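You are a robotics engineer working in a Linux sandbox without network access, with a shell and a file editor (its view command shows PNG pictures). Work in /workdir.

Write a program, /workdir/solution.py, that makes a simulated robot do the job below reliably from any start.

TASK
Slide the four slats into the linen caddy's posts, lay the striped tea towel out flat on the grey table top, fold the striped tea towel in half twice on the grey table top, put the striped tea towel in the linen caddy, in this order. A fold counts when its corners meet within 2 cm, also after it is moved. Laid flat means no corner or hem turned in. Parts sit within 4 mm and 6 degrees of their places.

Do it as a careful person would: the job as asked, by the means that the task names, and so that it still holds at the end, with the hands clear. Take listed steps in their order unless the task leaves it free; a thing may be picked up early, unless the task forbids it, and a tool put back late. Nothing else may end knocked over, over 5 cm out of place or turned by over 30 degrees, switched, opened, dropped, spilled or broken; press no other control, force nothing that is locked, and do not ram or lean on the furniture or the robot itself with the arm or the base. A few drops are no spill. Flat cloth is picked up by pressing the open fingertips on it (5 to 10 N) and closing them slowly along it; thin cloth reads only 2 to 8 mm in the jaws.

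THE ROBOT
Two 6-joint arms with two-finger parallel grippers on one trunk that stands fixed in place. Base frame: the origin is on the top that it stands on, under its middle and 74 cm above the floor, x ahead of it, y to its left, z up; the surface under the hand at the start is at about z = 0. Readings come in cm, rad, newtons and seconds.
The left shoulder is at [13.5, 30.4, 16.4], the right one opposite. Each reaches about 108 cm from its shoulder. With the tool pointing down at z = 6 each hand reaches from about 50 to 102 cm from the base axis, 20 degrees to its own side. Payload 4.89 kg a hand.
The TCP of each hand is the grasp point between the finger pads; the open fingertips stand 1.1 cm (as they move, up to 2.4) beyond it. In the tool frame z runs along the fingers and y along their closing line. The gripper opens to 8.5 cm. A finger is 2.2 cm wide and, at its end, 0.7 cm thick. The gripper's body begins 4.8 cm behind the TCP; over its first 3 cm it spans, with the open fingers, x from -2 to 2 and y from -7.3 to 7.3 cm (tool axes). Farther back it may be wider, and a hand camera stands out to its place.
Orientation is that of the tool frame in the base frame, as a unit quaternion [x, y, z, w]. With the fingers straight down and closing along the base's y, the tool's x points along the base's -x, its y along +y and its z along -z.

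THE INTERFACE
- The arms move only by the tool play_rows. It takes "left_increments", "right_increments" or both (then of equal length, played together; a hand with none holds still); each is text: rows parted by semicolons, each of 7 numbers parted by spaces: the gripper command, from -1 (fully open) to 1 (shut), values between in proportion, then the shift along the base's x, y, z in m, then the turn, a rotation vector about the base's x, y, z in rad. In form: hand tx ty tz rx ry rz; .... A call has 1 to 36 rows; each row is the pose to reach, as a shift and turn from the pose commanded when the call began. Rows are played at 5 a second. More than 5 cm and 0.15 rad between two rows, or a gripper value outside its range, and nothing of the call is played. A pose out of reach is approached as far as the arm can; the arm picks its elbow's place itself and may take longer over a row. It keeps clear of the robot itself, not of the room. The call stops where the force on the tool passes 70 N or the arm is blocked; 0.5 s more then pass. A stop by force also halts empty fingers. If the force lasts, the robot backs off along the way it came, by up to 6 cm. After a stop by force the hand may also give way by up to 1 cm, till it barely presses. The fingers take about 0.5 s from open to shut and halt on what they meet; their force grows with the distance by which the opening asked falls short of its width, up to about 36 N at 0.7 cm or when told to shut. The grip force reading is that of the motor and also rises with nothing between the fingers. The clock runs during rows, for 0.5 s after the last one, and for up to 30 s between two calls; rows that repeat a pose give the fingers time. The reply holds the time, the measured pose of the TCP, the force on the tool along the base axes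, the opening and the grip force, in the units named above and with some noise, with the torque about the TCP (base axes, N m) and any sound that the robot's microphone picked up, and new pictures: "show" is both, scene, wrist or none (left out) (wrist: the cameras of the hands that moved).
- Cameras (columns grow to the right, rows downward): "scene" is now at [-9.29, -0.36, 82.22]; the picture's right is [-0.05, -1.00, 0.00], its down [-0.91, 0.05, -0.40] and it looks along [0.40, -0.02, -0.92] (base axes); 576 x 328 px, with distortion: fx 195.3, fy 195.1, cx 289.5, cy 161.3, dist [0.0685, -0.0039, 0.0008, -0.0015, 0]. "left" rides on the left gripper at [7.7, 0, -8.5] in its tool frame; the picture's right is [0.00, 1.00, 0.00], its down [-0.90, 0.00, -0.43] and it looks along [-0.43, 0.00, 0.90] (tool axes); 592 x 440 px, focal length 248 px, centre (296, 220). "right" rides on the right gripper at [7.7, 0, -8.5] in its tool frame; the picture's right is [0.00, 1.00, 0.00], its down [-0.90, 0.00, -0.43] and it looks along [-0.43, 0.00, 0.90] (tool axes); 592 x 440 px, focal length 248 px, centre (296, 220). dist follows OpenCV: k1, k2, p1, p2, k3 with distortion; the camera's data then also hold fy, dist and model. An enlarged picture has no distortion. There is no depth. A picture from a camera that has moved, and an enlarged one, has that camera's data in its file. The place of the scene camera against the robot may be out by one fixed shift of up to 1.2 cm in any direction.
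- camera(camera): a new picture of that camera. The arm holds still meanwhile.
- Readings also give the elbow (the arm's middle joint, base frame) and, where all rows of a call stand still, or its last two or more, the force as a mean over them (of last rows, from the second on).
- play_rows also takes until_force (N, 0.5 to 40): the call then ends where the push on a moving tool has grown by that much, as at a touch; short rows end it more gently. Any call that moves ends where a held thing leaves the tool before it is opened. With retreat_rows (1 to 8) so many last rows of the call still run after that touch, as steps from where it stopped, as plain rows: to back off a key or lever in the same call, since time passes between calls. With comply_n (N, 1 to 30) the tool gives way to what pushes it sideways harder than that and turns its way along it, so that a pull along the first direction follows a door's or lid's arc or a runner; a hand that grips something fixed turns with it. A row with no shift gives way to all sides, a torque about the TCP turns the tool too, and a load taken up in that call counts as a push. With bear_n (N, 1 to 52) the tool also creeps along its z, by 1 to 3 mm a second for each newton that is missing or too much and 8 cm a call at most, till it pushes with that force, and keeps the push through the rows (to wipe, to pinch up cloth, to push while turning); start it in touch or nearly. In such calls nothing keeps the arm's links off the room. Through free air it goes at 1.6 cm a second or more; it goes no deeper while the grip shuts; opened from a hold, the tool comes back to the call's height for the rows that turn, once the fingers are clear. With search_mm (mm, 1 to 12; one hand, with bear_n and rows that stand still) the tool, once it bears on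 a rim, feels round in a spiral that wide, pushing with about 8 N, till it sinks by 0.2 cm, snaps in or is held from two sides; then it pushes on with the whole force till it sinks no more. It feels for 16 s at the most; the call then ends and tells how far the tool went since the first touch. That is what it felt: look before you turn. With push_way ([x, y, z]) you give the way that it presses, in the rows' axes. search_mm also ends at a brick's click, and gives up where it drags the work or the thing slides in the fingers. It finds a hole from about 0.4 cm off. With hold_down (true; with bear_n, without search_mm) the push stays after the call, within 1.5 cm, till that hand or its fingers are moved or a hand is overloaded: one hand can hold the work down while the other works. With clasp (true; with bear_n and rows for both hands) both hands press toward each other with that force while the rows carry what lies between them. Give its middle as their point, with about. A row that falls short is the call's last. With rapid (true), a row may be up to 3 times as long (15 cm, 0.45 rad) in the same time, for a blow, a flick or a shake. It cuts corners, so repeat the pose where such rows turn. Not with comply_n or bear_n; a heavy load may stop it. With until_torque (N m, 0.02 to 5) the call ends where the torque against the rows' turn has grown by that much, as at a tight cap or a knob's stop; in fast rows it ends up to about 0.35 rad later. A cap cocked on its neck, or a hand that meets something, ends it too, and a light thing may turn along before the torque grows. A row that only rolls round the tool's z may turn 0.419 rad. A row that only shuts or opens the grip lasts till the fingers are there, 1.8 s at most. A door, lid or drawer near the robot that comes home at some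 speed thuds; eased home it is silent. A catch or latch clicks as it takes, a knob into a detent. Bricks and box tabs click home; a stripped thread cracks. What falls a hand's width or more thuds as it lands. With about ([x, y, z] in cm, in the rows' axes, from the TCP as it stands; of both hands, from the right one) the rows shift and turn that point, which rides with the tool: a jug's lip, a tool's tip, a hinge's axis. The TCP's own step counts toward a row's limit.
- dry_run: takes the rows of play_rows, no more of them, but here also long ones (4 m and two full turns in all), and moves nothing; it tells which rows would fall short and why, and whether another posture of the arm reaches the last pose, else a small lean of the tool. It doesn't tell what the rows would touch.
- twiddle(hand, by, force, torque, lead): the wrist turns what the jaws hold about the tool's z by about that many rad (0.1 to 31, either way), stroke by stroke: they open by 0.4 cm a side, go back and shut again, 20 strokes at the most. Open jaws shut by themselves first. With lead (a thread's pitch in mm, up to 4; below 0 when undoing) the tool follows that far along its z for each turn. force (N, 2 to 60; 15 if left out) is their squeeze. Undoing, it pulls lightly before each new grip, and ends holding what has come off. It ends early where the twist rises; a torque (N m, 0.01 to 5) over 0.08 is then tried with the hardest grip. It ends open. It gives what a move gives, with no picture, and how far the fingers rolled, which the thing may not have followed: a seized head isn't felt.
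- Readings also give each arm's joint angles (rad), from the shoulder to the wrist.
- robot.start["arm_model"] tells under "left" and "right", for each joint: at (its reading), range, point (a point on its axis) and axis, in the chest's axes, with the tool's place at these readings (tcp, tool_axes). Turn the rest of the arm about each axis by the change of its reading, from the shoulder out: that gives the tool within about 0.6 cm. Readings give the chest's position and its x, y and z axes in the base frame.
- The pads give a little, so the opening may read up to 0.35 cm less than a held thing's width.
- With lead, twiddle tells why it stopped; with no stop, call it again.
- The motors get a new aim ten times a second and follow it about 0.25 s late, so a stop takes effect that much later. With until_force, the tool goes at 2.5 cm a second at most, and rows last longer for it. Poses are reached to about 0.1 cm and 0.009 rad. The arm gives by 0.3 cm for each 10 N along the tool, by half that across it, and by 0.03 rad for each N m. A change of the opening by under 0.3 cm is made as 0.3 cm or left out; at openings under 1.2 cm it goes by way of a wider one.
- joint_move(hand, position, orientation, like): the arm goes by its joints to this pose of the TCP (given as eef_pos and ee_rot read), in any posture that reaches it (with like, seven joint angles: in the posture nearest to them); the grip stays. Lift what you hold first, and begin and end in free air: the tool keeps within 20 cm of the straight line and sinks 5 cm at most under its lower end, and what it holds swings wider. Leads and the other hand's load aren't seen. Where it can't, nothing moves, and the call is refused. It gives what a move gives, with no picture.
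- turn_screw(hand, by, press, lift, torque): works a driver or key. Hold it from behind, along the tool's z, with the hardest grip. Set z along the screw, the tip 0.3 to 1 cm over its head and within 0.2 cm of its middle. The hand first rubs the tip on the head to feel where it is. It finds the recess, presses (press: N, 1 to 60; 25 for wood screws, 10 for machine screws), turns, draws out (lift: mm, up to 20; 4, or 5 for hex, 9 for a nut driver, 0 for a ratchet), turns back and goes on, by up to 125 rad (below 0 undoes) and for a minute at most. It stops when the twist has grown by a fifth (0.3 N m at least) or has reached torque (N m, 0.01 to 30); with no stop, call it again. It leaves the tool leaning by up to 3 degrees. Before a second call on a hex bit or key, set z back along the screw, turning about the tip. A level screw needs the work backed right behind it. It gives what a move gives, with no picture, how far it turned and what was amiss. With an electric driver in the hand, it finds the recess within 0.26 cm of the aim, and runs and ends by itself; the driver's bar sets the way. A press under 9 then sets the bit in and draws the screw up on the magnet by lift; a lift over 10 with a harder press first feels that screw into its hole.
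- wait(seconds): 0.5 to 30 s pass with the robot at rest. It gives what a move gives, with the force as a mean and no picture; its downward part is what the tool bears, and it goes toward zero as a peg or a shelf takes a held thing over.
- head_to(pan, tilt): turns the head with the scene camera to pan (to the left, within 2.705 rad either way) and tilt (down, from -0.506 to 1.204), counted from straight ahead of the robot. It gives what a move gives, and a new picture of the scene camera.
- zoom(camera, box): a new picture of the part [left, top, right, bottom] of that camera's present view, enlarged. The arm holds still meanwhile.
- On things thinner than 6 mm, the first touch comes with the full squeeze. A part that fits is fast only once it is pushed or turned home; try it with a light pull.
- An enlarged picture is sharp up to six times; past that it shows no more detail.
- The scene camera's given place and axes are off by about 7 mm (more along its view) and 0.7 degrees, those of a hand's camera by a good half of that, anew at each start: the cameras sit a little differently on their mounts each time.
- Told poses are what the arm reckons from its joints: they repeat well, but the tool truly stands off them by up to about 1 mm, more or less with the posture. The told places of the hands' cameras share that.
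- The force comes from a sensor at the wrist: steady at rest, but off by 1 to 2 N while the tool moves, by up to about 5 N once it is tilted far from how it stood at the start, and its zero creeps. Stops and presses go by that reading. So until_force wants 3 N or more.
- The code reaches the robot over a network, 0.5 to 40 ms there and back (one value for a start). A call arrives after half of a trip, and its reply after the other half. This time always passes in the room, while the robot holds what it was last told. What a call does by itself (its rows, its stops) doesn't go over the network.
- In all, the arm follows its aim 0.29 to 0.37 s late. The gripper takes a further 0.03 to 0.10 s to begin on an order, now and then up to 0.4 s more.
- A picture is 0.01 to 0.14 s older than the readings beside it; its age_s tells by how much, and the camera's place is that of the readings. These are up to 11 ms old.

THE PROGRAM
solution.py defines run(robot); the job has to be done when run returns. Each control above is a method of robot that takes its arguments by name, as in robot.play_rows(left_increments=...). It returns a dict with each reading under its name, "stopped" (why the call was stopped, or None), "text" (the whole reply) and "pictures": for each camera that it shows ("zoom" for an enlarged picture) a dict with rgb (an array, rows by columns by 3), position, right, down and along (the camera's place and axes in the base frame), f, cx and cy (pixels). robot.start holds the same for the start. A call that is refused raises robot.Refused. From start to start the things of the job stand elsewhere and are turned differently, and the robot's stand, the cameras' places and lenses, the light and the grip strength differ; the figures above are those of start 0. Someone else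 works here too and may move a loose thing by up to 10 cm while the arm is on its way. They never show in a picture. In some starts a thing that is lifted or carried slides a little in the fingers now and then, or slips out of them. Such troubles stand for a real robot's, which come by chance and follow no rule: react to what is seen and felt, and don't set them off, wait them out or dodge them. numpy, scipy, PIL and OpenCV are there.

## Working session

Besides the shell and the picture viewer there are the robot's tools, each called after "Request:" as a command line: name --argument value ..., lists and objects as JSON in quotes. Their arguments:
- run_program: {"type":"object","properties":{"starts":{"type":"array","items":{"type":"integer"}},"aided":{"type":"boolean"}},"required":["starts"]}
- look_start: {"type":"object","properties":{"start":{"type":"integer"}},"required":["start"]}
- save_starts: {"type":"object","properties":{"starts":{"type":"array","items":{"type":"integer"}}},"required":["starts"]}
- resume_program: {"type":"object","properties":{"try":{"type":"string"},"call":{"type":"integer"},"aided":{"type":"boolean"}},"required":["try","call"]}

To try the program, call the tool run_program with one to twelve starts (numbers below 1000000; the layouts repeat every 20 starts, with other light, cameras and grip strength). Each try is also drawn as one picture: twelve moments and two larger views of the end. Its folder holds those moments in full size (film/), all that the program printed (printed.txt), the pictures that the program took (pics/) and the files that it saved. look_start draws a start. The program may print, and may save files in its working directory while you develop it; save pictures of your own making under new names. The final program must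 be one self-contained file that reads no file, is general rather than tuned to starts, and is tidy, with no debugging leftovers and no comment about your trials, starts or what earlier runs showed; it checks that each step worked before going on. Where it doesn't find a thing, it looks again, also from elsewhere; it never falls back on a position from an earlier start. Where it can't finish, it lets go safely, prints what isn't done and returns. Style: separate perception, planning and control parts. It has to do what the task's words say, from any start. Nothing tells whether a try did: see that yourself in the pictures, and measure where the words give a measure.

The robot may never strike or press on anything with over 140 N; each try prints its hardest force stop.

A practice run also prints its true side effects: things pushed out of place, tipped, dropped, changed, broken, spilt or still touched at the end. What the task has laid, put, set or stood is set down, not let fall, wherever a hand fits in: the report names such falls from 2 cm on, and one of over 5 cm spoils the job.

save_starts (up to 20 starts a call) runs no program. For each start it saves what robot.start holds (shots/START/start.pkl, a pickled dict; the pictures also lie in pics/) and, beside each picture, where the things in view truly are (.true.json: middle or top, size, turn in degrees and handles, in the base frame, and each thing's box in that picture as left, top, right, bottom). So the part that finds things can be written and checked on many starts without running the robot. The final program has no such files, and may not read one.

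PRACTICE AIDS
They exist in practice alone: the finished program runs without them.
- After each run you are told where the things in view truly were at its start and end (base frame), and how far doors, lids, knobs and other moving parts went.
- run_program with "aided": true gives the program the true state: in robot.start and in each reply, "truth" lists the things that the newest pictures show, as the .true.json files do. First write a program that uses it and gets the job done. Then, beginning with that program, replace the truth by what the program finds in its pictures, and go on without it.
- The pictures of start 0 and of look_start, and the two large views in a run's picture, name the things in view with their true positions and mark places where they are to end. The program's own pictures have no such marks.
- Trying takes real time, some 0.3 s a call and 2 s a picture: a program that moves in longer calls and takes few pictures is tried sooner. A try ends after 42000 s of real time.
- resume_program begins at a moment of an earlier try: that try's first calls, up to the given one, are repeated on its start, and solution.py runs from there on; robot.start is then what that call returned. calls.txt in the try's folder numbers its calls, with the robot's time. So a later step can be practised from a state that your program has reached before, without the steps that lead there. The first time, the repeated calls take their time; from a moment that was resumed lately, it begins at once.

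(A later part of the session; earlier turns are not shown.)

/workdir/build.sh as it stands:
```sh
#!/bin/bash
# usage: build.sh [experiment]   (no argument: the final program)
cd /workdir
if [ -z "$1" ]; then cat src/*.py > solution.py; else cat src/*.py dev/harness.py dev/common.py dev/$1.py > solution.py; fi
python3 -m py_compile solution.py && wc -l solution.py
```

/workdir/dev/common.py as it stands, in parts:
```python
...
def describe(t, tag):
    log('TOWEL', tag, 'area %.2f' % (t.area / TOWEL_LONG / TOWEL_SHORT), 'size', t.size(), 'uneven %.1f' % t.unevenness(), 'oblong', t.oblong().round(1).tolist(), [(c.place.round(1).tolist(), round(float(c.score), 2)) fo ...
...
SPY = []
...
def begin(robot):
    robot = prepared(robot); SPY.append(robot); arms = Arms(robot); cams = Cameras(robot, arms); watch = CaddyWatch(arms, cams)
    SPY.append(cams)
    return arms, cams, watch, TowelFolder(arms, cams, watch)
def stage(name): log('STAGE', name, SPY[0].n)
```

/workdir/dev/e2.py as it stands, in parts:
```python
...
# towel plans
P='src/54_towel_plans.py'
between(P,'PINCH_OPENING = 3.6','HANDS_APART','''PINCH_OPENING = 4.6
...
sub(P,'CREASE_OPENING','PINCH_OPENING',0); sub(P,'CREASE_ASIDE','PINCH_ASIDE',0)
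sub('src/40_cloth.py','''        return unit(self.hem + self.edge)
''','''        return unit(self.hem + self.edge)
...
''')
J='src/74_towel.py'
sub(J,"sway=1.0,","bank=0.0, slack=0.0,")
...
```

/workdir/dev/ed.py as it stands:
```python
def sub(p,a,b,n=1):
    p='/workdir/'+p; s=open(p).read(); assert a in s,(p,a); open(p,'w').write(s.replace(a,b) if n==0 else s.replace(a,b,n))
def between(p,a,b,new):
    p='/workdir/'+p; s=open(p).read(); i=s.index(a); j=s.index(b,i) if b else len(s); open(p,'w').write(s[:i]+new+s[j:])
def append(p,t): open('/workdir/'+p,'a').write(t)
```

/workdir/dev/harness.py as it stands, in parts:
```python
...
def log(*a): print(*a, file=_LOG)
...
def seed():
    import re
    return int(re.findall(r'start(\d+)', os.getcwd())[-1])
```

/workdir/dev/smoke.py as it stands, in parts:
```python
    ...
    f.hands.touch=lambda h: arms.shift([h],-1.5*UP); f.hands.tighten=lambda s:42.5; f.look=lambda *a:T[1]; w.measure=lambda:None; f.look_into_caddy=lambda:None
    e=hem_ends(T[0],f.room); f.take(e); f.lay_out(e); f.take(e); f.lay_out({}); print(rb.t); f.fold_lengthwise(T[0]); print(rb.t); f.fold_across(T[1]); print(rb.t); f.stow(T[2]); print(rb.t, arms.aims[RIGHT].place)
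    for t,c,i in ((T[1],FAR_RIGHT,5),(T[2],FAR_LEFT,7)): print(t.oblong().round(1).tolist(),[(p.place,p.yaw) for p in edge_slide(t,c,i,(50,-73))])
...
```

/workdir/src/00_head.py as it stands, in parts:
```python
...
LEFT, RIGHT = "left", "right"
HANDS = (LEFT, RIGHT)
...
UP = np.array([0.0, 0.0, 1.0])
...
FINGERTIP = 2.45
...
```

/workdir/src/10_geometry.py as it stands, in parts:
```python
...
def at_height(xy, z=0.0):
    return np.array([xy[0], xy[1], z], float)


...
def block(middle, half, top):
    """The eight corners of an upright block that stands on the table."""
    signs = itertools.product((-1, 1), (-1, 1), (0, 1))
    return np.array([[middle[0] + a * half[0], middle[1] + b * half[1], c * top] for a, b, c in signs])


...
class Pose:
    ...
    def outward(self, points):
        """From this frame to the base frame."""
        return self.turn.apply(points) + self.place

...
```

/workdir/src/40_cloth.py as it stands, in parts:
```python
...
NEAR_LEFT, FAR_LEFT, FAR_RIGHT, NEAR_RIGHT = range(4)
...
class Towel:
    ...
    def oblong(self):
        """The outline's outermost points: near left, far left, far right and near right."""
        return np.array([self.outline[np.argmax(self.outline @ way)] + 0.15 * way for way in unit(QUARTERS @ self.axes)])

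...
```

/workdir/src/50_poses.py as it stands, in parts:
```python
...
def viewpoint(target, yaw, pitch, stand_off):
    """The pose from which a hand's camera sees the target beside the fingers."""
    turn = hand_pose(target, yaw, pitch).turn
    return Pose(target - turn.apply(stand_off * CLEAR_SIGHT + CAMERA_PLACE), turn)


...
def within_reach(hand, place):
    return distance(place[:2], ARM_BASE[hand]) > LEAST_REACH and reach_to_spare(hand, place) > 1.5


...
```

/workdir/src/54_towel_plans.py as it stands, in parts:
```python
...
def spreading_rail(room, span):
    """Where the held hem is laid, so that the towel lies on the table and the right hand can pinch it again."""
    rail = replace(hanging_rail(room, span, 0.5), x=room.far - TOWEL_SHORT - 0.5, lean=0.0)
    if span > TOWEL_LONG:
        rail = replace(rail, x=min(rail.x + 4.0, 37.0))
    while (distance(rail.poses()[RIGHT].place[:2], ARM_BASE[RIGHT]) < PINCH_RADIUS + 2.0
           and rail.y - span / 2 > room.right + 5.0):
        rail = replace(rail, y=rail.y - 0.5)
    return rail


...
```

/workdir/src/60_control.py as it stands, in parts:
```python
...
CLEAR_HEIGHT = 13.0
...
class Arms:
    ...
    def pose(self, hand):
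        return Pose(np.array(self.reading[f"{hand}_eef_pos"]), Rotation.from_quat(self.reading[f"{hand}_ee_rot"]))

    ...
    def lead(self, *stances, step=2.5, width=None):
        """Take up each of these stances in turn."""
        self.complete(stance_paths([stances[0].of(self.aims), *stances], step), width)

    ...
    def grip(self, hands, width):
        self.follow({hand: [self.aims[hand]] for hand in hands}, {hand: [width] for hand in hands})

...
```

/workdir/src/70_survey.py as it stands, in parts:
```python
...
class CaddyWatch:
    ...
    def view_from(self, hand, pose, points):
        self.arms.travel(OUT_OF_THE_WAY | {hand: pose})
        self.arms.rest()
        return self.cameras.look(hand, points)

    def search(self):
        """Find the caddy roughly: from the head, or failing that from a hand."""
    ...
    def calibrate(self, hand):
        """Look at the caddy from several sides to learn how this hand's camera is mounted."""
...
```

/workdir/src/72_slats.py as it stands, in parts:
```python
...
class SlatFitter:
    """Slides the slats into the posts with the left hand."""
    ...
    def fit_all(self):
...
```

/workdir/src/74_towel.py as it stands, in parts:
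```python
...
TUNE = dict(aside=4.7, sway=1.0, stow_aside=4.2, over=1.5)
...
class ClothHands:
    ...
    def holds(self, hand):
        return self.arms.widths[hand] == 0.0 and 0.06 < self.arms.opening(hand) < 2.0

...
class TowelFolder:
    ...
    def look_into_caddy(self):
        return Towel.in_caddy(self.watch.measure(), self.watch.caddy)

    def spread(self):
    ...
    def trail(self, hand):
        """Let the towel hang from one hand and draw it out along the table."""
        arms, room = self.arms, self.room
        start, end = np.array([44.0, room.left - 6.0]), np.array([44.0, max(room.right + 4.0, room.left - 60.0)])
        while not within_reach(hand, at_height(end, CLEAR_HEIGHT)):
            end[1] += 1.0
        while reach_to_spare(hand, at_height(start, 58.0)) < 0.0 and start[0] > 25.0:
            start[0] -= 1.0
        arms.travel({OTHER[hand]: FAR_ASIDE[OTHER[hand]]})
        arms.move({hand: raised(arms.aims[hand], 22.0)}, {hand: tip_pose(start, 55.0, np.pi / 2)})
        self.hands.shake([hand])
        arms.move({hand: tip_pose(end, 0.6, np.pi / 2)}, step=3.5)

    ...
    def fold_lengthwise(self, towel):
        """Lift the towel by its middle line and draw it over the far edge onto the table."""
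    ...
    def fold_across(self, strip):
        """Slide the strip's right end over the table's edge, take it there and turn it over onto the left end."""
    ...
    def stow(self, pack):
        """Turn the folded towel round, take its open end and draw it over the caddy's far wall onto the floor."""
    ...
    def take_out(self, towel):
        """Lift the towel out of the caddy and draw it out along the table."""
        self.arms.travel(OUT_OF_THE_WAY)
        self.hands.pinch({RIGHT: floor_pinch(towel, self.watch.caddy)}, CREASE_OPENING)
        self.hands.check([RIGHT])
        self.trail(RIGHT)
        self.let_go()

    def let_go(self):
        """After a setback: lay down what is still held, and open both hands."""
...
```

```bash
cd /workdir; grep -B1 "out of reach\|near the other" runs/059*/log.txt | sed 's/ T\[[^]]*\]//g; s/ F\[[^]]*\]//g; s/runs.059_//' | cut -c1-230 | head -24; cat src/72_slats.py | sed -n 1,185p
```

```text
start85/log.txt-#329 t=649.9 go/spread/lay_out/stroke_off/lead/complete | l [30.78, -27.54, 6.41] y-90.0 op3.56 | r [30.77, -57.34, 6.37] y90.2 op3.56 
start85/log.txt:#330 t=650.9 /spread/timed/look/overview/travel/move/complete | l [30.8, -27.52, 7.45] y-90.0 op8.52 | r [30.76, -57.34, 7.41] y90.0 op8.52 STOP stopped in row 3 (left hand): the arm was blocked (arm near the other
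start85/log.txt:  NOTE left hand out of reach, approached as far as the arm can: row 3 (row 3: the arm would meet the other arm; short by 1.6 cm and 0.0 rad) stops so far: 1
start85/log.txt:SETBACK stopped in row 3 (left hand): the arm was blocked (arm near the other arm); the commanded pose is now the measured one
--
start85/log.txt-#332 t=653.5 go/let_go/travel/move/complete | l [30.8, -27.53, 11.36] y-90.0 op3.6 
start85/log.txt:  NOTE left hand out of reach, approached as far as the arm can: row 3 (row 3: the arm would meet the other arm; short by 1.5 cm and 0.0 rad) stops so far: 1
--
start91/log.txt-#451 t=978.7 go/spread/let_go/trail/move/complete | l [43.31, -34.26, 6.21] y90.5 op0.23 
start91/log.txt:  NOTE left hand out of reach, approached as far as the arm can: row 19 (row 19: the arm would meet the other arm; short by 1.1 cm and 0.0 rad)
start91/log.txt:SETBACK a pose is out of reach
--
start91/log.txt-#455 t=982.2 go/let_go/trail/move/complete | l [43.33, -34.27, 6.3] y90.5 op0.23 
start91/log.txt:  NOTE left hand out of reach, approached as far as the arm can: row 1 (row 1: the arm would meet the other arm; short by 0.7 cm and 0.0 rad)


# ======================================================================================
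# The job: the slats
# ======================================================================================

class SlatFitter:
    """Slides the slats into the posts with the left hand."""

    def __init__(self, arms, cameras, watch):
        self.arms, self.cameras, self.watch = arms, cameras, watch
        self.last_seen = None

    def fit_all(self):
        for _ in range(20):
            try:
                self.watch.take_stock(self.last_seen)
                if len(self.watch.filled) == 4:
                    return
                self.advance(*self.next_slat())
            except Setback as setback:
                print(f"Trying a slat again: {setback}")
                self.let_go()
        raise Setback("a slat won't go into its posts")

    def next_slat(self):
        """The loose slat that is nearest to the caddy, the way to take it and the side for it."""
        watch = self.watch
        choices = [(slat, side) for slat in watch.loose for side, slot in enumerate(slots(watch.caddy))
                   if side not in watch.filled and slat_length(slot) == slat_length(slat)]
        if not choices:
            raise Setback("a slat is not to be found")
        slat, side = min(choices, key=lambda choice: distance(choice[0].pose.place, watch.caddy.pose.place))
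        return slat, slat_grasp(slat, watch.beside(slat)), side

    def advance(self, slat, grasp, side):
        """Bring a slat one step nearer: free it, lay it flat, stand it up or slide it in."""
        grasp = self.approach(slat, grasp)
        held = grasp.pose.inward(self.last_seen.place)
        if grasp.room < 0.0 and not grasp.by_faces:
            self.draw_clear(slat, grasp)
            return
        self.pick(slat, grasp)
        if grasp.by_faces:
            self.slide_in(slat, held, side)
        elif grasp.lean > 1.25 and self.arms.opening(LEFT) > SLAT_HEIGHT - 0.4:
            self.stand_up(held)
        else:
            self.set_on_floor(LEFT, held)

    def approach(self, slat, grasp):
        """Stop over the slat and make sure that it is still there."""
        others = self.watch.beside(slat)
        self.watch.loose = [other for other in self.watch.loose if other is not slat]
        self.last_seen = slat.pose
        self.arms.travel({LEFT: grasp.pose.shifted(12.0 * UP)}, width=grasp.width)
        fit = fit_body([self.cameras.look(LEFT, slat.corners())], slat, ON_TABLE / 10, others, 6)
        if fit.agreement < 0.35:
            raise Setback("the slat has been moved")
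        if grasp.lean > 0.1:
            return grasp
        self.last_seen = fit.body.pose
        return slat_grasp(fit.body, others)

    def pick(self, slat, grasp):
        arms = self.arms
        arms.move({LEFT: grasp.pose.nudged([0.0, 0.0, -4.5, 0.0, 0.0, 0.0])})
        unladen = arms.force(LEFT)[2]
        if arms.push(LEFT, grasp.pose.place - arms.aims[LEFT].place, 5.0, step=0.5):
            if distance(arms.pose(LEFT).place, grasp.pose.place) > (1.5 if grasp.by_faces else 0.4):
                raise Setback("the fingers don't get round the slat")
            arms.shift([LEFT], 0.25 * UP)
        arms.grip([LEFT], 0.0)
        if arms.opening(LEFT) > grasp.span + 0.6:
            self.release(LEFT)
            raise Setback("the fingers have closed on more than the slat")
        self.check_hold(LEFT)
        start = arms.aims[LEFT]
        self.carry(LEFT, start.shifted(1.5 * UP))
        if arms.force(LEFT)[2] < unladen - 4.0:
            arms.move({LEFT: start}, step=0.5)
            self.release(LEFT)
            raise Setback("the slat doesn't come up alone")
        self.carry(LEFT, start.shifted((CARRY_HEIGHT - slat.corners()[:, 2].min()) * UP))

    def holds(self, hand):
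        return self.arms.widths[hand] == 0.0 and self.arms.opening(hand) > SLAT_THICKNESS / 2

    def check_hold(self, hand):
        if not self.holds(hand):
            raise Setback("the slat is not in the fingers")

    def carry(self, hand, *poses):
        try:
            self.arms.move(*({hand: pose} for pose in poses), step=3.0)
        finally:
            self.last_seen = self.arms.pose(hand)
        self.check_hold(hand)

    def slide_in(self, slat, held, side):
        arms, watch = self.arms, self.watch
        home = holding_pose(LEFT, held, slots(watch.caddy)[side].pose, arms.aims[LEFT].yaw + np.pi)
        inward = unit(at_height(watch.caddy.pose.place - slots(watch.caddy)[side].pose.place))
        self.carry(LEFT, home.shifted(3.0 * inward + (CARRY_HEIGHT - CADDY_FLOOR) * UP))
        in_hand = slat.at(arms.pose(LEFT) * Pose(held, FINGERS_DOWN))
        view = self.cameras.look(LEFT, watch.surroundings())
        fit = fit_body([view], watch.caddy, ON_TABLE / 10, [in_hand, *watch.seated()], 5)
        if fit.agreement < 0.3 or distance(fit.body.pose.place, watch.caddy.pose.place) > 0.25:
            watch.measure()
            home = holding_pose(LEFT, held, slots(watch.caddy)[side].pose, home.yaw + np.pi)
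        self.carry(LEFT, home.shifted((CARRY_HEIGHT - CADDY_FLOOR) * UP))
        self.find_grooves(home)
        arms.push(LEFT, (home.place[2] - 0.6 - arms.aims[LEFT].place[2]) * UP, 10.0, step=0.4)
        if self.holds(LEFT) and abs(arms.pose(LEFT).place[2] - home.place[2]) < 0.3:
            watch.filled.add(side)
        self.release(LEFT)

    def find_grooves(self, home):
        """Lower the slat gently, a little to one side or the other until it enters both posts."""
        arms = self.arms
        rim = home.shifted((POST_TOP - CADDY_FLOOR) * UP)
        arms.push(LEFT, (rim.place[2] + 0.35 - arms.aims[LEFT].place[2]) * UP, 4.0)
        for along, across, turn in GROOVE_SEARCH:
            self.check_hold(LEFT)
            height = max(arms.aims[LEFT].place[2] + 0.15, rim.place[2] + 0.4)
            goal = raised(rim.nudged([along, across, 0.0, 0.0, 0.0, turn]), height)
            arms.move({LEFT: goal})
            arms.trim(LEFT, goal)
            if not arms.push(LEFT, (rim.place[2] - 1.2 - height) * UP, 3.5, step=0.2):
                return
            arms.shift([LEFT], 0.2 * UP)
        raise Setback("the slat doesn't enter the grooves")

    def release(self, hand):
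        self.arms.grip([hand], min(self.arms.opening(hand) + SLAT_OPENING - SLAT_THICKNESS, FULL_OPENING))
        self.arms.move({hand: raised(self.arms.aims[hand], CLEAR_HEIGHT)}, step=3.0)

    def set_on_floor(self, hand, held):
        """Set a slat down slantwise in the middle of the caddy, where there is room all round it."""
        spot = self.watch.caddy.pose * Pose((CARRY_HEIGHT + SLAT_HEIGHT / 2) * UP, spin(0.55))
        self.carry(hand, holding_pose(hand, held, spot, self.arms.aims[hand].yaw + np.pi))
        self.arms.push(hand, -(CARRY_HEIGHT + SLAT_HEIGHT / 2) * UP, 4.0, step=0.4)
        self.release(hand)

    def stand_up(self, held):
        """Pass a slat that is held flat to the right hand, which stands it on its edge."""
        arms = self.arms
        place = at_height(self.watch.caddy.pose.place, CARRY_HEIGHT + SLAT_HEIGHT / 2)
        giver, taker = handover_poses(place, held)
        self.carry(LEFT, giver)
        taken, taker = taker.inward(place), arms.pose(LEFT) * giver.inverse() * taker
        arms.move({RIGHT: taker.nudged([0.0, 0.0, -7.0, 0.0, 0.0, 0.0])}, width=SLAT_OPENING + 1.0)
        arms.push(RIGHT, taker.place - arms.aims[RIGHT].place, 5.0, step=0.5)
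        arms.grip([RIGHT], 0.0)
        self.check_hold(RIGHT)
        arms.grip([LEFT], SLAT_HEIGHT + 1.5)
        arms.move({LEFT: arms.aims[LEFT].nudged([0.0, 0.0, -8.0, 0.0, 0.0, 0.0])}, {LEFT: OUT_OF_THE_WAY[LEFT]})
        self.set_on_floor(RIGHT, taken)

    def draw_clear(self, slat, grasp):
        """Slide a lying slat away from its neighbours with the fingertips."""
        arms, others = self.arms, self.watch.beside(slat)
        ways = [side * at_height(left_of(direction(slat.pose.yaw))) for side in (-1, 1)]
        way = max(ways, key=lambda each: min(thing.gap([at_height(slat.pose.place + 4 * each, 4.0)]) for thing in others))
        arms.move({LEFT: Pose(slat.pose.place + (FINGERTIP + 3.0) * UP, grasp.pose.turn)}, width=0.5)
        arms.push(LEFT, -4.0 * UP, 4.0)
        arms.shift([LEFT], -0.1 * UP)
        arms.push(LEFT, 3.0 * way, 8.0)
        self.release(LEFT)

    def let_go(self):
        """After a setback: empty hands draw back, and a slat that is still held is set down."""
        arms = self.arms
        holder = next((hand for hand in HANDS if self.holds(hand)), None)
        for hand in set(HANDS) - {holder}:
            if arms.aims[hand].place[2] < 2 * CLEAR_HEIGHT:
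                arms.grip([hand], max(arms.widths[hand], SLAT_OPENING))
                arms.move({hand: arms.aims[hand].nudged([0.0, 0.0, -8.0, 0.0, 0.0, 0.0])})
            if holder:
                arms.travel({hand: OUT_OF_THE_WAY[hand]})
        if holder:
            try:
                self.set_on_floor(holder, np.array([0.0, 0.0, SLAT_HEIGHT / 2 - SLAT_BITE]))
            except Setback:
                self.release(holder)
```

```bash
cd /workdir/dev; cat > e.py <<'E'
from ed import *
T='src/74_towel.py'; P='src/54_towel_plans.py'; C='src/40_cloth.py'
sub(P,"           and rail.y - span / 2 > room.right + 5.0):","           and rail.y - span / 2 > room.right + 5.0 and rail.y + span / 2 > -23.0):")
sub(T,"        while not within_reach(hand, at_height(end, CLEAR_HEIGHT)):\n","        while not within_reach(hand, at_height(end, 2 * CLEAR_HEIGHT)):\n")
E
python3 e.py; cat > y5.py <<'E'
T0 = time.time()
class TooSlow(Exception): pass
ARCH = dict(
 A=[(0.2, 10.0, 0.6), (0.5, 18.5, 0.0), (0.8, 13.0, -0.5), (0.96, 5.0, -1.0)],
 B=[(0.2, 10.0, 0.6), (0.5, 18.5, 0.0), (0.7, 15.0, -0.9), (0.85, 11.0, -1.25), (0.96, 6.0, -1.15)],
 C=[(0.2, 10.0, 0.6), (0.5, 18.5, 0.0), (0.7, 15.0, -0.9, 0, -0.3), (0.85, 11.0, -1.25, 0, -0.6), (0.96, 6.0, -1.15)],
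 D=[(0.2, 10.0, 0.6), (0.5, 18.5, 0.0), (0.7, 15.0, -0.9, 0, 0.25), (0.85, 11.0, -1.25, 0, 0.3), (0.96, 6.0, -1.15)],
 E=[(0.2, 10.0, 0.6), (0.5, 18.5, 0.0, -0.5), (0.8, 13.0, -0.7, -0.6), (0.96, 5.0, -1.0)],
 F=[(0.2, 10.0, 0.6, 0, -0.3), (0.5, 18.5, 0.0, 0, -0.45), (0.8, 13.0, -0.5, 0, -0.45), (0.96, 5.0, -1.0)])
def closeups(f, place):
    f.watch.view_from(RIGHT, viewpoint(at_height(place - [3, 3]), 0.0, 0.15, 28.0), block(place - [3, 3], (7, 8), 0))
def peek(tag=''):
    s = SPY[0]; p = np.array(s.last['right_eef_pos']); tip = Pose(p, Rotation.from_quat(s.last['right_ee_rot'])).outward(FINGERTIP * UP); log('TEST', tag, tip, s.last['right_opening'])
    if tag in ('hanging', 'wall', 'in'): SPY[1].look('scene', np.r_[block(p, (15, 18), 0), [p + [0, 0, 5]]])
    elif tag.startswith(('arch', 'mid')): SPY[1].look('scene', block(tip - [3, 8, 0], (11, 14), tip[2] + 2))
    else: SPY[1].look(RIGHT, SPY[1].arms.pose(RIGHT).outward(block((-1, 0), (8, 7), 0.1) + [0, 0, 3]))
_turn = turnover_holds
def turnover_holds(hold, laid):
    arms = SPY[1].arms
    for name in TUNE['trials']:
        TUNE['arch'] = ARCH[name]; holds = _turn(hold, replace(laid, z=2.6))
        arms.lead(*holds[:-2], step=2.2); peek('mid' + name)
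        arms.lead(*holds[-2:], step=2.2); peek('arch' + name)
        TUNE['arch'] = ARCH['A']
        arms.lead(*_turn(hold, laid)[-2::-1], replace(hold, y=hold.y + 1.0, z=2.5, tilt=1.0), step=3.5)
    TUNE['arch'] = ARCH[TUNE['last']]; holds = _turn(hold, laid); del TUNE['arch']
    return holds
def go(robot):
    arms, cams, watch, f = begin(robot)
    arms.grip(HANDS, 2.2)
    watch.search(); watch.calibrate(LEFT); watch.calibrate(RIGHT)
    for h in HANDS: log('CORR', h, *cams.corrections[h])
    SlatFitter(arms, cams, watch).fit_all(); log('CADDY', *watch.caddy.pose.place, watch.caddy.pose.yaw); stage('slats')
    look = f.look
    def timed(*a):
        if time.time() - T0 > 50 * 60: raise TooSlow()
        return look(*a)
    f.look = timed
    for k in range(2):
        TUNE.clear(); TUNE.update(aside=[4.7, 3.7][seed() // 2 % 2], over=1.5, stow_aside=[2.2, 3.0][seed() // 4 % 2], low=[1.3, 1.8][seed() % 3 == 0], keep=[1.0, 0.0][seed() % 6 == 1],
            last='CB'[seed() // 6 % 2], trials=('ABCDEF' * 2)[seed() // 2 % 6:][:6] if (seed() + k) % 2 else '')
        log('TEST', TUNE)
        try:
            if k:
                t = f.look_into_caddy()
                if t: f.take_out(t)
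            t = f.spread(); stage('flat')
            t = f.fold_lengthwise(t); stage('fold1')
            t = f.fold_across(t); stage('fold2'); closeups(f, t.oblong()[FAR_LEFT])
            t = f.stow(t); t and describe(t, 'caddy'); stage('stowed')
        except Setback as e:
            print('ROUND FAILED', e); log('SETBACK', e); f.let_go()
        except TooSlow:
            return
E
sed -i 's/    e=hem_ends(T\[0\],f.room); f.take(e); f.lay_out(e); f.take(e); f.lay_out({});/    lib.TUNE.update(low=1.3,keep=1.0,arch=[(0.2,10,.6),(.5,18,0,0,-.3)]); e=hem_ends(T[0],f.room); f.take_hem(e); f.lay_out(); f.smooth_corners(T[0]); T[0].lies_flat=lambda:False; f.smooth_corners(T[0]);/' smoke.py; python3 smoke.py; cd ..; ./build.sh y5
```

```text
far left [np.float64(69.13399999999999), np.float64(-10.350000000000005), np.float64(33.422000000000004)]
70.39999999999998
2062 solution.pyTraceback (most recent call last):
  File "/workdir/dev/smoke.py", line 24, in <module>
    lib.TUNE.update(low=1.3,keep=1.0,arch=[(0.2,10,.6),(.5,18,0,0,-.3)]); e=hem_ends(T[0],f.room); f.take_hem(e); f.lay_out(); f.smooth_corners(T[0]); T[0].lies_flat=lambda:False; f.smooth_corners(T[0]); print(rb.t); f.fold_lengthwise(T[0]); print(rb.t); f.fold_across(T[1]); print(rb.t); f.stow(T[2]); print(rb.t, arms.aims[RIGHT].place)
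                                                                                                                                                                                                                         ~~~~~~~~~~~~~~~~~^^^^^^
  File "/workdir/src/74_towel.py", line 243, in fold_lengthwise
    crease = crease_rail(towel)
  File "/workdir/src/54_towel_plans.py", line 185, in crease_rail
    turn = heading(left - right) - np.pi / 2 + np.clip(0.8 * towel.skew() - 0.002, -0.012, 0.012)
                                                             ^^^^^^^^^^
AttributeError: 'Towel' object has no attribute 'skew'
```

```bash
cd /workdir/dev; sed -i 's/ + np.clip(0.8 \* towel.skew() - 0.002, -0.012, 0.012)//' ../src/54_towel_plans.py; python3 smoke.py | cut -c1-150; cd ..; ./build.sh y5
```

```text
far left [np.float64(69.13399999999999), np.float64(-10.350000000000005), np.float64(33.422000000000004)]
70.39999999999998
96.8
136.4
198.90000000000003 [37.507 14.593 13.   ]
[[40.4, -27.1], [55.7, -27.9], [56.1, -69.9], [39.9, -70.0]] [(array([ 48.032, -64.933,   2.45 ]), -1.570629918817908), (array([ 41.916, -68.017,   2.
[[39.9, -23.3], [55.6, -23.4], [58.0, -45.8], [41.3, -46.9]] [(array([ 48.346, -30.361,   2.45 ]), -1.4896820507703847), (array([ 57.817, -66.678,   2
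[[array([52., 23., 30.]), array([52., -7., 30.]), array([62.,  3., 30.]), array([32.,  3., 30.])], [array([52., 23., 30.]), array([52., -7., 30.]), ar
far left [np.float64(74.255), np.float64(-1.9060000000000008), np.float64(33.438)]
73.39999999999999
99.80000000000001
139.40000000000003
far right [np.float64(69.217), np.float64(15.839999999999996), np.float64(31.258000000000006)]
200.9000000000001 [44.454 23.297 13.   ]
[[45.5, -17.0], [60.8, -17.6], [61.4, -59.9], [45.2, -59.9]] [(array([ 53.282, -54.923,   2.45 ]), -1.5674657738286717), (array([ 41.899, -67.95 ,   2
[[44.9, -41.2], [61.2, -41.4], [61.0, -59.9], [44.6, -59.9]] [(array([ 52.969, -48.317,   2.45 ]), -1.584412239389442), (array([ 58.134, -65.989,   2.
[[array([59., 32., 30.]), array([59.,  2., 30.]), array([69., 12., 30.]), array([39., 12., 30.])], [array([59.,  2., 30.]), array([39., 22., 30.]), ar
2062 solution.py
```

Request:
run_program --starts '[108,109,110,111,112,113,114,115,116,117,118,119]' --aided true

```text
start 108: the program ran to its end; ended at 896 s after 445 calls; force stops 0; side effects: none; picture: runs/065_start108/film.png
truly, at the start (base frame, cm): linen caddy middle [48.4, 7.9, 3.2], turned 92.0 degrees; long green slat middle [44.3, 23.7, 3.3], turned -179.0 degrees; short green slat middle [44.3, 27.1, 3.3], turned -179.0 degrees; short green slat middle [44.2, 30.5, 3.3], turned -179.0 degrees; long green slat middle [44.2, 33.9, 3.3], turned -179.0 degrees; striped tea towel middle [44.3, -27.4, 2.1], its own corners [[32.4, -29.8, 0.1], [35.9, -20.3, 0.1], [41.0, -20.1, 0.1], [53.1, -34.0, 0.1]], 21% lying open; grey table top top [27.0, -11.0, 0.0], turned 90.0 degrees; linen caddy top [48.4, 7.9, 0.8], turned 92.0 degrees; slat rack middle [44.3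, 28.8, 1.1], turned 91.0 degrees
truly, at the end (base frame, cm): linen caddy middle [48.4, 7.9, 3.2], turned 92.0 degrees; long green slat middle [48.8, -3.0, 3.3], turned -178.0 degrees; short green slat middle [62.4, 8.4, 3.3], turned 92.0 degrees; short green slat middle [34.5, 7.3, 3.3], turned 92.0 degrees; long green slat middle [48.0, 18.8, 3.3], turned -178.0 degrees; striped tea towel middle [50.1, -36.5, 0.1], its own corners [[34.0, -13.1, 0.1], [62.6, -16.2, 1.9], [65.4, -59.0, 0.1], [33.9, -58.8, 0.1]], 100% lying open; grey table top top [27.0, -11.0, 0.0], turned 90.0 degrees; linen caddy top [48.4, 7.9, 0.8], turned 92.0 degrees

start 109: the program ran to its end; ended at 960 s after 490 calls; force stops 0; side effects: none; picture: runs/065_start109/film.png
truly, at the start (base frame, cm): linen caddy middle [40.5, 7.5, 3.2], turned 90.0 degrees; long green slat middle [38.7, 22.7, 3.3], turned -179.0 degrees; short green slat middle [38.7, 26.1, 3.3], turned -179.0 degrees; short green slat middle [38.6, 29.5, 3.3], turned -179.0 degrees; long green slat middle [38.6, 32.9, 3.3], turned -179.0 degrees; striped tea towel middle [39.3, -27.4, 2.1], its own corners [[27.4, -29.8, 0.1], [30.9, -20.3, 0.1], [36.0, -20.1, 0.1], [48.1, -34.0, 0.1]], 21% lying open; grey table top top [22.0, -11.0, 0.0], turned 90.0 degrees; linen caddy top [40.5, 7.5, 0.8], turned 90.0 degrees; slat rack middle [38.7, 27.8, 1.1], turned 91.0 degrees
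truly, at the end (base frame, cm): linen caddy middle [40.5, 7.4, 3.2], turned 90.0 degrees; long green slat middle [40.5, -3.6, 3.3], turned 180.0 degrees; short green slat middle [54.4, 7.5, 3.3], turned -90.0 degrees; short green slat middle [26.5, 7.3, 3.3], turned -90.0 degrees; long green slat middle [40.6, 18.3, 3.3], turned 180.0 degrees; striped tea towel middle [32.0, -41.6, 0.8], its own corners [[30.1, -29.7, 0.1], [34.1, -60.6, 0.5], [49.8, -39.0, 0.2], [26.6, -23.4, 0.1]], 43% lying open; grey table top top [22.0, -11.0, 0.0], turned 90.0 degrees; linen caddy top [40.5, 7.4, 0.8], turned 90.0 degrees
Trying a slat again: stopped in row 9 (left hand): the held thing left the tool; the commanded pose is now the measured one
Spreading the towel again: a pose is out of reach
Spreading the towel again: the fingers don't get hold of the towel
Spreading the towel again: the fingers don't get hold of the towel
Spreading the towel again: the fingers don't get hold of the towel
Spreading the towel again: the fingers don't get hold of the towel

start 110: the program ran to its end; ended at 1035 s after 518 calls; force stops 0; side effects: none; picture: runs/065_start110/film.png
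truly, at the start (base frame, cm): linen caddy middle [45.5, 7.5, 3.2], turned 90.0 degrees; long green slat middle [42.0, 23.6, 3.3], turned 176.0 degrees; short green slat middle [42.3, 27.0, 3.3], turned 176.0 degrees; short green slat middle [42.5, 30.4, 3.3], turned 176.0 degrees; long green slat middle [42.8, 33.8, 3.3], turned 176.0 degrees; striped tea towel middle [44.3, -27.4, 2.1], its own corners [[32.4, -29.8, 0.1], [35.9, -20.3, 0.1], [41.0, -20.1, 0.1], [53.1, -34.0, 0.1]], 21% lying open; grey table top top [27.0, -11.0, 0.0], turned 90.0 degrees; linen caddy top [45.5, 7.5, 0.8], turned 90.0 degrees; slat rack middle [42.4, 28.7, 1.1], turned 86.0 degrees
truly, at the end (base frame, cm): linen caddy middle [45.4, 7.4, 3.2], turned 90.0 degrees; long green slat middle [45.1, -3.5, 3.3], turned 180.0 degrees; short green slat middle [59.3, 7.4, 3.3], turned 90.0 degrees; short green slat middle [31.4, 7.5, 3.3], turned 90.0 degrees; long green slat middle [45.4, 18.4, 3.3], turned -180.0 degrees; striped tea towel middle [45.9, -38.6, 0.2], its own corners [[58.0, -63.8, 0.1], [31.7, -58.4, 0.3], [33.2, -14.7, 0.8], [64.2, -18.4, 0.1]], 93% lying open; grey table top top [27.0, -11.0, 0.0], turned 90.0 degrees; linen caddy top [45.4, 7.4, 0.8], turned 90.0 degrees
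Trying a slat again: the slat doesn't enter the grooves

start 111: the program ran to its end; ended at 858 s after 395 calls; force stops 0; side effects: striped tea towel is still touched; picture: runs/065_start111/film.png
truly, at the start (base frame, cm): linen caddy middle [45.5, 7.5, 3.2], turned 90.0 degrees; long green slat middle [42.7, 23.5, 3.3], turned -174.0 degrees; short green slat middle [42.3, 26.9, 3.3], turned -174.0 degrees; short green slat middle [41.9, 30.3, 3.3], turned -174.0 degrees; long green slat middle [41.6, 33.7, 3.3], turned -174.0 degrees; striped tea towel middle [44.3, -27.4, 2.1], its own corners [[32.4, -29.8, 0.1], [35.9, -20.3, 0.1], [41.0, -20.1, 0.1], [53.1, -34.0, 0.1]], 21% lying open; grey table top top [27.0, -11.0, 0.0], turned 90.0 degrees; linen caddy top [45.5, 7.5, 0.8], turned 90.0 degrees; slat rack middle [42.1, 28.6, 1.1], turned 96.0 degrees
truly, at the end (base frame, cm): linen caddy middle [45.5, 7.4, 3.2], turned 90.0 degrees; long green slat middle [45.5, -3.6, 3.3], turned -180.0 degrees; short green slat middle [59.5, 7.3, 3.3], turned -90.0 degrees; short green slat middle [31.5, 7.4, 3.3], turned -90.0 degrees; long green slat middle [45.6, 18.3, 3.3], turned 180.0 degrees; striped tea towel middle [42.3, -40.7, 1.0], its own corners [[46.9, -37.5, 0.1], [39.3, -16.1, 0.5], [47.9, -46.0, 0.1], [44.0, -66.0, 2.1]], 57% lying open; grey table top top [27.0, -11.0, 0.0], turned 90.0 degrees; linen caddy top [45.5, 7.4, 0.8], turned 90.0 degrees; slat rack middle [42.1, 28.4, 1.1], turned 96.0 degrees

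start 112: the program ran to its end; ended at 878 s after 419 calls; force stops 0; side effects: none; picture: runs/065_start112/film.png
truly, at the start (base frame, cm): linen caddy middle [50.5, 7.5, 3.2], turned 90.0 degrees; long green slat middle [52.8, 23.3, 3.3], turned 177.0 degrees; short green slat middle [53.0, 26.7, 3.3], turned 177.0 degrees; short green slat middle [53.1, 30.1, 3.3], turned 177.0 degrees; long green slat middle [53.3, 33.5, 3.3], turned 177.0 degrees; striped tea towel middle [49.3, -27.4, 2.1], its own corners [[37.4, -29.8, 0.1], [40.9, -20.3, 0.1], [46.0, -20.1, 0.1], [58.1, -34.0, 0.1]], 21% lying open; grey table top top [32.0, -11.0, 0.0], turned 90.0 degrees; linen caddy top [50.5, 7.5, 0.8], turned 90.0 degrees; slat rack middle [53.0, 28.4, 1.1], turned 87.0 degrees
truly, at the end (base frame, cm): linen caddy middle [50.5, 7.5, 3.2], turned 90.0 degrees; long green slat middle [50.6, -3.4, 3.3], turned -180.0 degrees; short green slat middle [64.5, 7.5, 3.3], turned 90.0 degrees; short green slat middle [36.5, 7.4, 3.3], turned 90.0 degrees; long green slat middle [50.5, 18.5, 3.3], turned -180.0 degrees; striped tea towel middle [42.6, -35.5, 0.5], its own corners [[57.7, -24.5, 1.3], [33.9, -9.8, 0.1], [59.1, -46.0, 0.1], [32.4, -59.9, 0.1]], 59% lying open; grey table top top [32.0, -11.0, 0.0], turned 90.0 degrees; linen caddy top [50.5, 7.5, 0.8], turned 90.0 degrees; slat rack middle [53.1, 28.4, 1.1], turned 87.0 degrees

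start 113: the program ran to its end; ended at 1068 s after 599 calls; force stops 0; side effects: none; picture: runs/065_start113/film.png
truly, at the start (base frame, cm): linen caddy middle [49.4, 6.6, 3.2], turned 89.0 degrees; long green slat middle [48.6, 23.6, 3.3], turned 171.0 degrees; short green slat middle [49.1, 27.0, 3.3], turned 171.0 degrees; short green slat middle [49.6, 30.3, 3.3], turned 171.0 degrees; long green slat middle [50.2, 33.7, 3.3], turned 171.0 degrees; striped tea towel middle [44.3, -27.4, 2.1], its own corners [[32.4, -29.8, 0.1], [35.9, -20.3, 0.1], [41.0, -20.1, 0.1], [53.1, -34.0, 0.1]], 21% lying open; grey table top top [27.0, -11.0, 0.0], turned 90.0 degrees; linen caddy top [49.4, 6.6, 0.8], turned 89.0 degrees; slat rack middle [49.4, 28.7, 1.1], turned 81.0 degrees
truly, at the end (base frame, cm): linen caddy middle [49.5, 6.6, 3.2], turned 89.0 degrees; long green slat middle [49.3, -4.4, 3.3], turned 179.0 degrees; short green slat middle [63.4, 6.3, 3.3], turned 89.0 degrees; short green slat middle [35.5, 6.8, 3.3], turned -91.0 degrees; long green slat middle [49.7, 17.5, 3.3], turned 179.0 degrees; striped tea towel middle [37.8, -30.7, 0.6], its own corners [[59.9, -42.4, 0.5], [32.5, -57.3, 0.3], [40.3, -15.1, 0.1], [31.8, -16.9, 1.4]], 58% lying open; grey table top top [27.0, -11.0, 0.0], turned 90.0 degrees; linen caddy top [49.5, 6.6, 0.8], turned 89.0 degrees
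Trying a slat again: stopped in row 12 (left hand): the held thing left the tool; the commanded pose is now the measured one
Trying a slat again: stopped in row 3 (left hand): the held thing left the tool; the commanded pose is now the measured one
Trying a slat again: stopped in row 3 (left hand): the held thing left the tool; the commanded pose is now the measured one
Trying a slat again: stopped in row 8 (left hand): the held thing left the tool; the commanded pose is now the measured one
Trying a slat again: stopped in row 7 (left hand): the held thing left the tool; the commanded pose is now the measured one
Trying a slat again: stopped in row 9 (left hand): the held thing left the tool; the commanded pose is now the measured one
Trying a slat again: stopped in row 11 (left hand): the held thing left the tool; the commanded pose is now the measured one

start 114: the program ran to its end; ended at 1166 s after 647 calls; force stops 0; side effects: none; picture: runs/065_start114/film.png
truly, at the start (base frame, cm): linen caddy middle [50.5, 7.5, 3.2], turned 90.0 degrees; long green slat middle [52.5, 23.0, 3.3], turned 176.0 degrees; short green slat middle [52.8, 26.4, 3.3], turned 176.0 degrees; short green slat middle [53.0, 29.8, 3.3], turned 176.0 degrees; long green slat middle [53.3, 33.2, 3.3], turned 176.0 degrees; striped tea towel middle [49.3, -27.4, 2.1], its own corners [[37.4, -29.8, 0.1], [40.9, -20.3, 0.1], [46.0, -20.1, 0.1], [58.1, -34.0, 0.1]], 21% lying open; grey table top top [32.0, -11.0, 0.0], turned 90.0 degrees; linen caddy top [50.5, 7.5, 0.8], turned 90.0 degrees; slat rack middle [52.9, 28.1, 1.1], turned 86.0 degrees
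truly, at the end (base frame, cm): linen caddy middle [47.2, 7.4, 3.2], turned 91.0 degrees; long green slat middle [47.6, -3.6, 3.3], turned -179.0 degrees; short green slat middle [61.1, 7.7, 3.3], turned 91.0 degrees; short green slat middle [33.3, 7.1, 3.3], turned 91.0 degrees; long green slat middle [46.8, 18.3, 3.3], turned -179.0 degrees; striped tea towel middle [54.4, -33.5, 0.2], its own corners [[39.0, -9.6, 0.1], [70.5, -10.8, 0.1], [68.5, -56.5, 0.9], [38.2, -54.9, 1.4]], 100% lying open; grey table top top [32.0, -11.0, 0.0], turned 90.0 degrees; linen caddy top [47.2, 7.4, 0.8], turned 91.0 degrees; slat rack middle [52.9, 28.2, 1.1], turned 86.0 degrees
Trying a slat again: stopped in row 11 (left hand): the held thing left the tool; the commanded pose is now the measured one

start 115: the program ran to its end; ended at 1001 s after 424 calls; force stops 0; side effects: none; picture: runs/065_start115/film.png
truly, at the start (base frame, cm): linen caddy middle [45.5, 7.5, 3.2], turned 90.0 degrees; long green slat middle [43.8, 22.6, 3.3], turned -179.0 degrees; short green slat middle [43.7, 26.0, 3.3], turned -179.0 degrees; short green slat middle [43.6, 29.4, 3.3], turned -179.0 degrees; long green slat middle [43.6, 32.8, 3.3], turned -179.0 degrees; striped tea towel middle [44.3, -27.4, 2.1], its own corners [[32.4, -29.8, 0.1], [35.9, -20.3, 0.1], [41.0, -20.1, 0.1], [53.1, -34.0, 0.1]], 21% lying open; grey table top top [27.0, -11.0, 0.0], turned 90.0 degrees; linen caddy top [45.5, 7.5, 0.8], turned 90.0 degrees; slat rack middle [43.7, 27.7, 1.1], turned 91.0 degrees
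truly, at the end (base frame, cm): linen caddy middle [45.5, 7.5, 3.2], turned 90.0 degrees; long green slat middle [45.5, -3.5, 3.3], turned -180.0 degrees; short green slat middle [59.4, 7.4, 3.3], turned -90.0 degrees; short green slat middle [31.6, 7.5, 3.3], turned -90.0 degrees; long green slat middle [45.5, 18.4, 3.3], turned 180.0 degrees; striped tea towel middle [46.3, -51.3, 0.9], its own corners [[40.3, -55.4, 0.1], [40.3, -58.1, 2.3], [36.3, -33.5, 1.0], [54.5, -31.3, 1.1]], 48% lying open; grey table top top [27.0, -11.0, 0.0], turned 90.0 degrees; linen caddy top [45.5, 7.5, 0.8], turned 90.0 degrees; slat rack middle [43.7, 27.7, 1.1], turned 91.0 degrees
Spreading the towel again: the towel is not in the fingers

start 116: the program ran to its end; ended at 924 s after 441 calls; force stops 0; side effects: none; picture: runs/065_start116/film.png
truly, at the start (base frame, cm): linen caddy middle [45.5, 7.5, 3.2], turned 90.0 degrees; long green slat middle [46.4, 24.2, 3.3], turned 180.0 degrees; short green slat middle [46.4, 27.6, 3.3], turned 180.0 degrees; short green slat middle [46.4, 31.0, 3.3], turned 180.0 degrees; long green slat middle [46.4, 34.4, 3.3], turned 180.0 degrees; striped tea towel middle [44.3, -27.4, 2.1], its own corners [[32.4, -29.8, 0.1], [35.9, -20.3, 0.1], [41.0, -20.1, 0.1], [53.1, -34.0, 0.1]], 21% lying open; grey table top top [27.0, -11.0, 0.0], turned 90.0 degrees; linen caddy top [45.5, 7.5, 0.8], turned 90.0 degrees; slat rack middle [46.4, 29.3, 1.1], turned 90.0 degrees
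truly, at the end (base frame, cm): linen caddy middle [45.5, 7.5, 3.2], turned 90.0 degrees; long green slat middle [45.5, -3.5, 3.3], turned 180.0 degrees; short green slat middle [59.6, 7.5, 3.3], turned 90.0 degrees; short green slat middle [31.6, 7.6, 3.3], turned 90.0 degrees; long green slat middle [45.5, 18.5, 3.3], turned -180.0 degrees; striped tea towel middle [48.2, -31.2, 0.3], its own corners [[54.8, -7.1, 0.1], [54.9, -9.0, 1.4], [55.1, -53.6, 0.8], [55.7, -52.8, 0.1]], 52% lying open; grey table top top [27.0, -11.0, 0.0], turned 90.0 degrees; linen caddy top [45.5, 7.5, 0.8], turned 90.0 degrees; slat rack middle [46.4, 29.3, 1.1], turned 90.0 degrees
Spreading the towel again: stopped in row 14 (left hand): the held thing left the tool; the commanded pose is now the measured one

start 117: the program ran to its end; ended at 980 s after 451 calls; force stops 0; side effects: none; picture: runs/065_start117/film.png
truly, at the start (base frame, cm): linen caddy middle [45.5, 7.5, 3.2], turned 90.0 degrees; long green slat middle [43.5, 23.1, 3.3], turned 179.0 degrees; short green slat middle [43.6, 26.5, 3.3], turned 179.0 degrees; short green slat middle [43.6, 29.9, 3.3], turned 179.0 degrees; long green slat middle [43.7, 33.3, 3.3], turned 179.0 degrees; striped tea towel middle [44.3, -27.4, 2.1], its own corners [[32.4, -29.8, 0.1], [35.9, -20.3, 0.1], [41.0, -20.1, 0.1], [53.1, -34.0, 0.1]], 21% lying open; grey table top top [27.0, -11.0, 0.0], turned 90.0 degrees; linen caddy top [45.5, 7.5, 0.8], turned 90.0 degrees; slat rack middle [43.6, 28.2, 1.1], turned 89.0 degrees
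truly, at the end (base frame, cm): linen caddy middle [45.5, 7.5, 3.2], turned 90.0 degrees; long green slat middle [45.6, -3.4, 3.3], turned -180.0 degrees; short green slat middle [59.5, 7.5, 3.3], turned 90.0 degrees; short green slat middle [31.6, 7.5, 3.3], turned 90.0 degrees; long green slat middle [45.5, 18.5, 3.3], turned -180.0 degrees; striped tea towel middle [48.1, -32.0, 0.2], its own corners [[55.1, -55.3, 0.1], [55.4, -54.5, 0.1], [54.9, -9.3, 0.1], [54.9, -11.2, 0.7]], 51% lying open; grey table top top [27.0, -11.0, 0.0], turned 90.0 degrees; linen caddy top [45.5, 7.5, 0.8], turned 90.0 degrees; slat rack middle [43.6, 28.3, 1.1], turned 89.0 degrees
Spreading the towel again: stopped in row 14 (left hand): the held thing left the tool; the commanded pose is now the measured one

start 118: the program ran to its end; ended at 974 s after 470 calls; force stops 0; side effects: none; picture: runs/065_start118/film.png
truly, at the start (base frame, cm): linen caddy middle [45.5, 7.5, 3.2], turned 90.0 degrees; long green slat middle [45.8, 23.0, 3.3], turned -177.0 degrees; short green slat middle [45.6, 26.4, 3.3], turned -177.0 degrees; short green slat middle [45.5, 29.8, 3.3], turned -177.0 degrees; long green slat middle [45.3, 33.2, 3.3], turned -177.0 degrees; striped tea towel middle [44.3, -27.4, 2.1], its own corners [[32.4, -29.8, 0.1], [35.9, -20.3, 0.1], [41.0, -20.1, 0.1], [53.1, -34.0, 0.1]], 21% lying open; grey table top top [27.0, -11.0, 0.0], turned 90.0 degrees; linen caddy top [45.5, 7.5, 0.8], turned 90.0 degrees; slat rack middle [45.6, 28.1, 1.1], turned 93.0 degrees
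truly, at the end (base frame, cm): linen caddy middle [45.5, 7.5, 3.2], turned 90.0 degrees; long green slat middle [45.6, -3.5, 3.3], turned -180.0 degrees; short green slat middle [59.5, 7.3, 3.3], turned -90.0 degrees; short green slat middle [31.6, 7.6, 3.3], turned -90.0 degrees; long green slat middle [45.6, 18.5, 3.3], turned -180.0 degrees; striped tea towel middle [50.3, -36.1, 0.1], its own corners [[34.3, -12.8, 0.1], [65.3, -13.2, 0.3], [65.2, -58.7, 0.1], [34.0, -58.4, 0.1]], 100% lying open; grey table top top [27.0, -11.0, 0.0], turned 90.0 degrees; linen caddy top [45.5, 7.5, 0.8], turned 90.0 degrees

start 119: the program ran to its end; ended at 921 s after 457 calls; force stops 0; side effects: striped tea towel is still touched; picture: runs/065_start119/film.png
truly, at the start (base frame, cm): linen caddy middle [49.2, 6.7, 3.2], turned 93.0 degrees; long green slat middle [49.6, 23.0, 3.3], turned 179.0 degrees; short green slat middle [49.6, 26.4, 3.3], turned 179.0 degrees; short green slat middle [49.6, 29.8, 3.3], turned 179.0 degrees; long green slat middle [49.7, 33.2, 3.3], turned 179.0 degrees; striped tea towel middle [44.3, -27.4, 2.1], its own corners [[32.4, -29.8, 0.1], [35.9, -20.3, 0.1], [41.0, -20.1, 0.1], [53.1, -34.0, 0.1]], 21% lying open; grey table top top [27.0, -11.0, 0.0], turned 90.0 degrees; linen caddy top [49.2, 6.7, 0.8], turned 93.0 degrees; slat rack middle [49.6, 28.1, 1.1], turned 89.0 degrees
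truly, at the end (base frame, cm): linen caddy middle [49.2, 6.7, 3.2], turned 93.0 degrees; long green slat middle [49.8, -4.3, 3.3], turned -177.0 degrees; short green slat middle [63.1, 7.4, 3.3], turned 93.0 degrees; short green slat middle [35.2, 5.9, 3.3], turned 93.0 degrees; long green slat middle [48.6, 17.6, 3.3], turned -177.0 degrees; striped tea towel middle [44.0, -43.5, 1.3], its own corners [[48.7, -52.9, 0.3], [45.3, -65.1, 1.1], [44.4, -36.9, 0.1], [50.6, -18.8, 1.0]], 41% lying open; grey table top top [27.0, -11.0, 0.0], turned 90.0 degrees; linen caddy top [49.2, 6.7, 0.8], turned 93.0 degrees; slat rack middle [49.6, 28.0, 1.1], turned 89.0 degrees
Trying a slat again: stopped in row 10 (left hand): the held thing left the tool; the commanded pose is now the measured one
Trying a slat again: the slat has been moved
Spreading the towel again: a pose is out of reach
```

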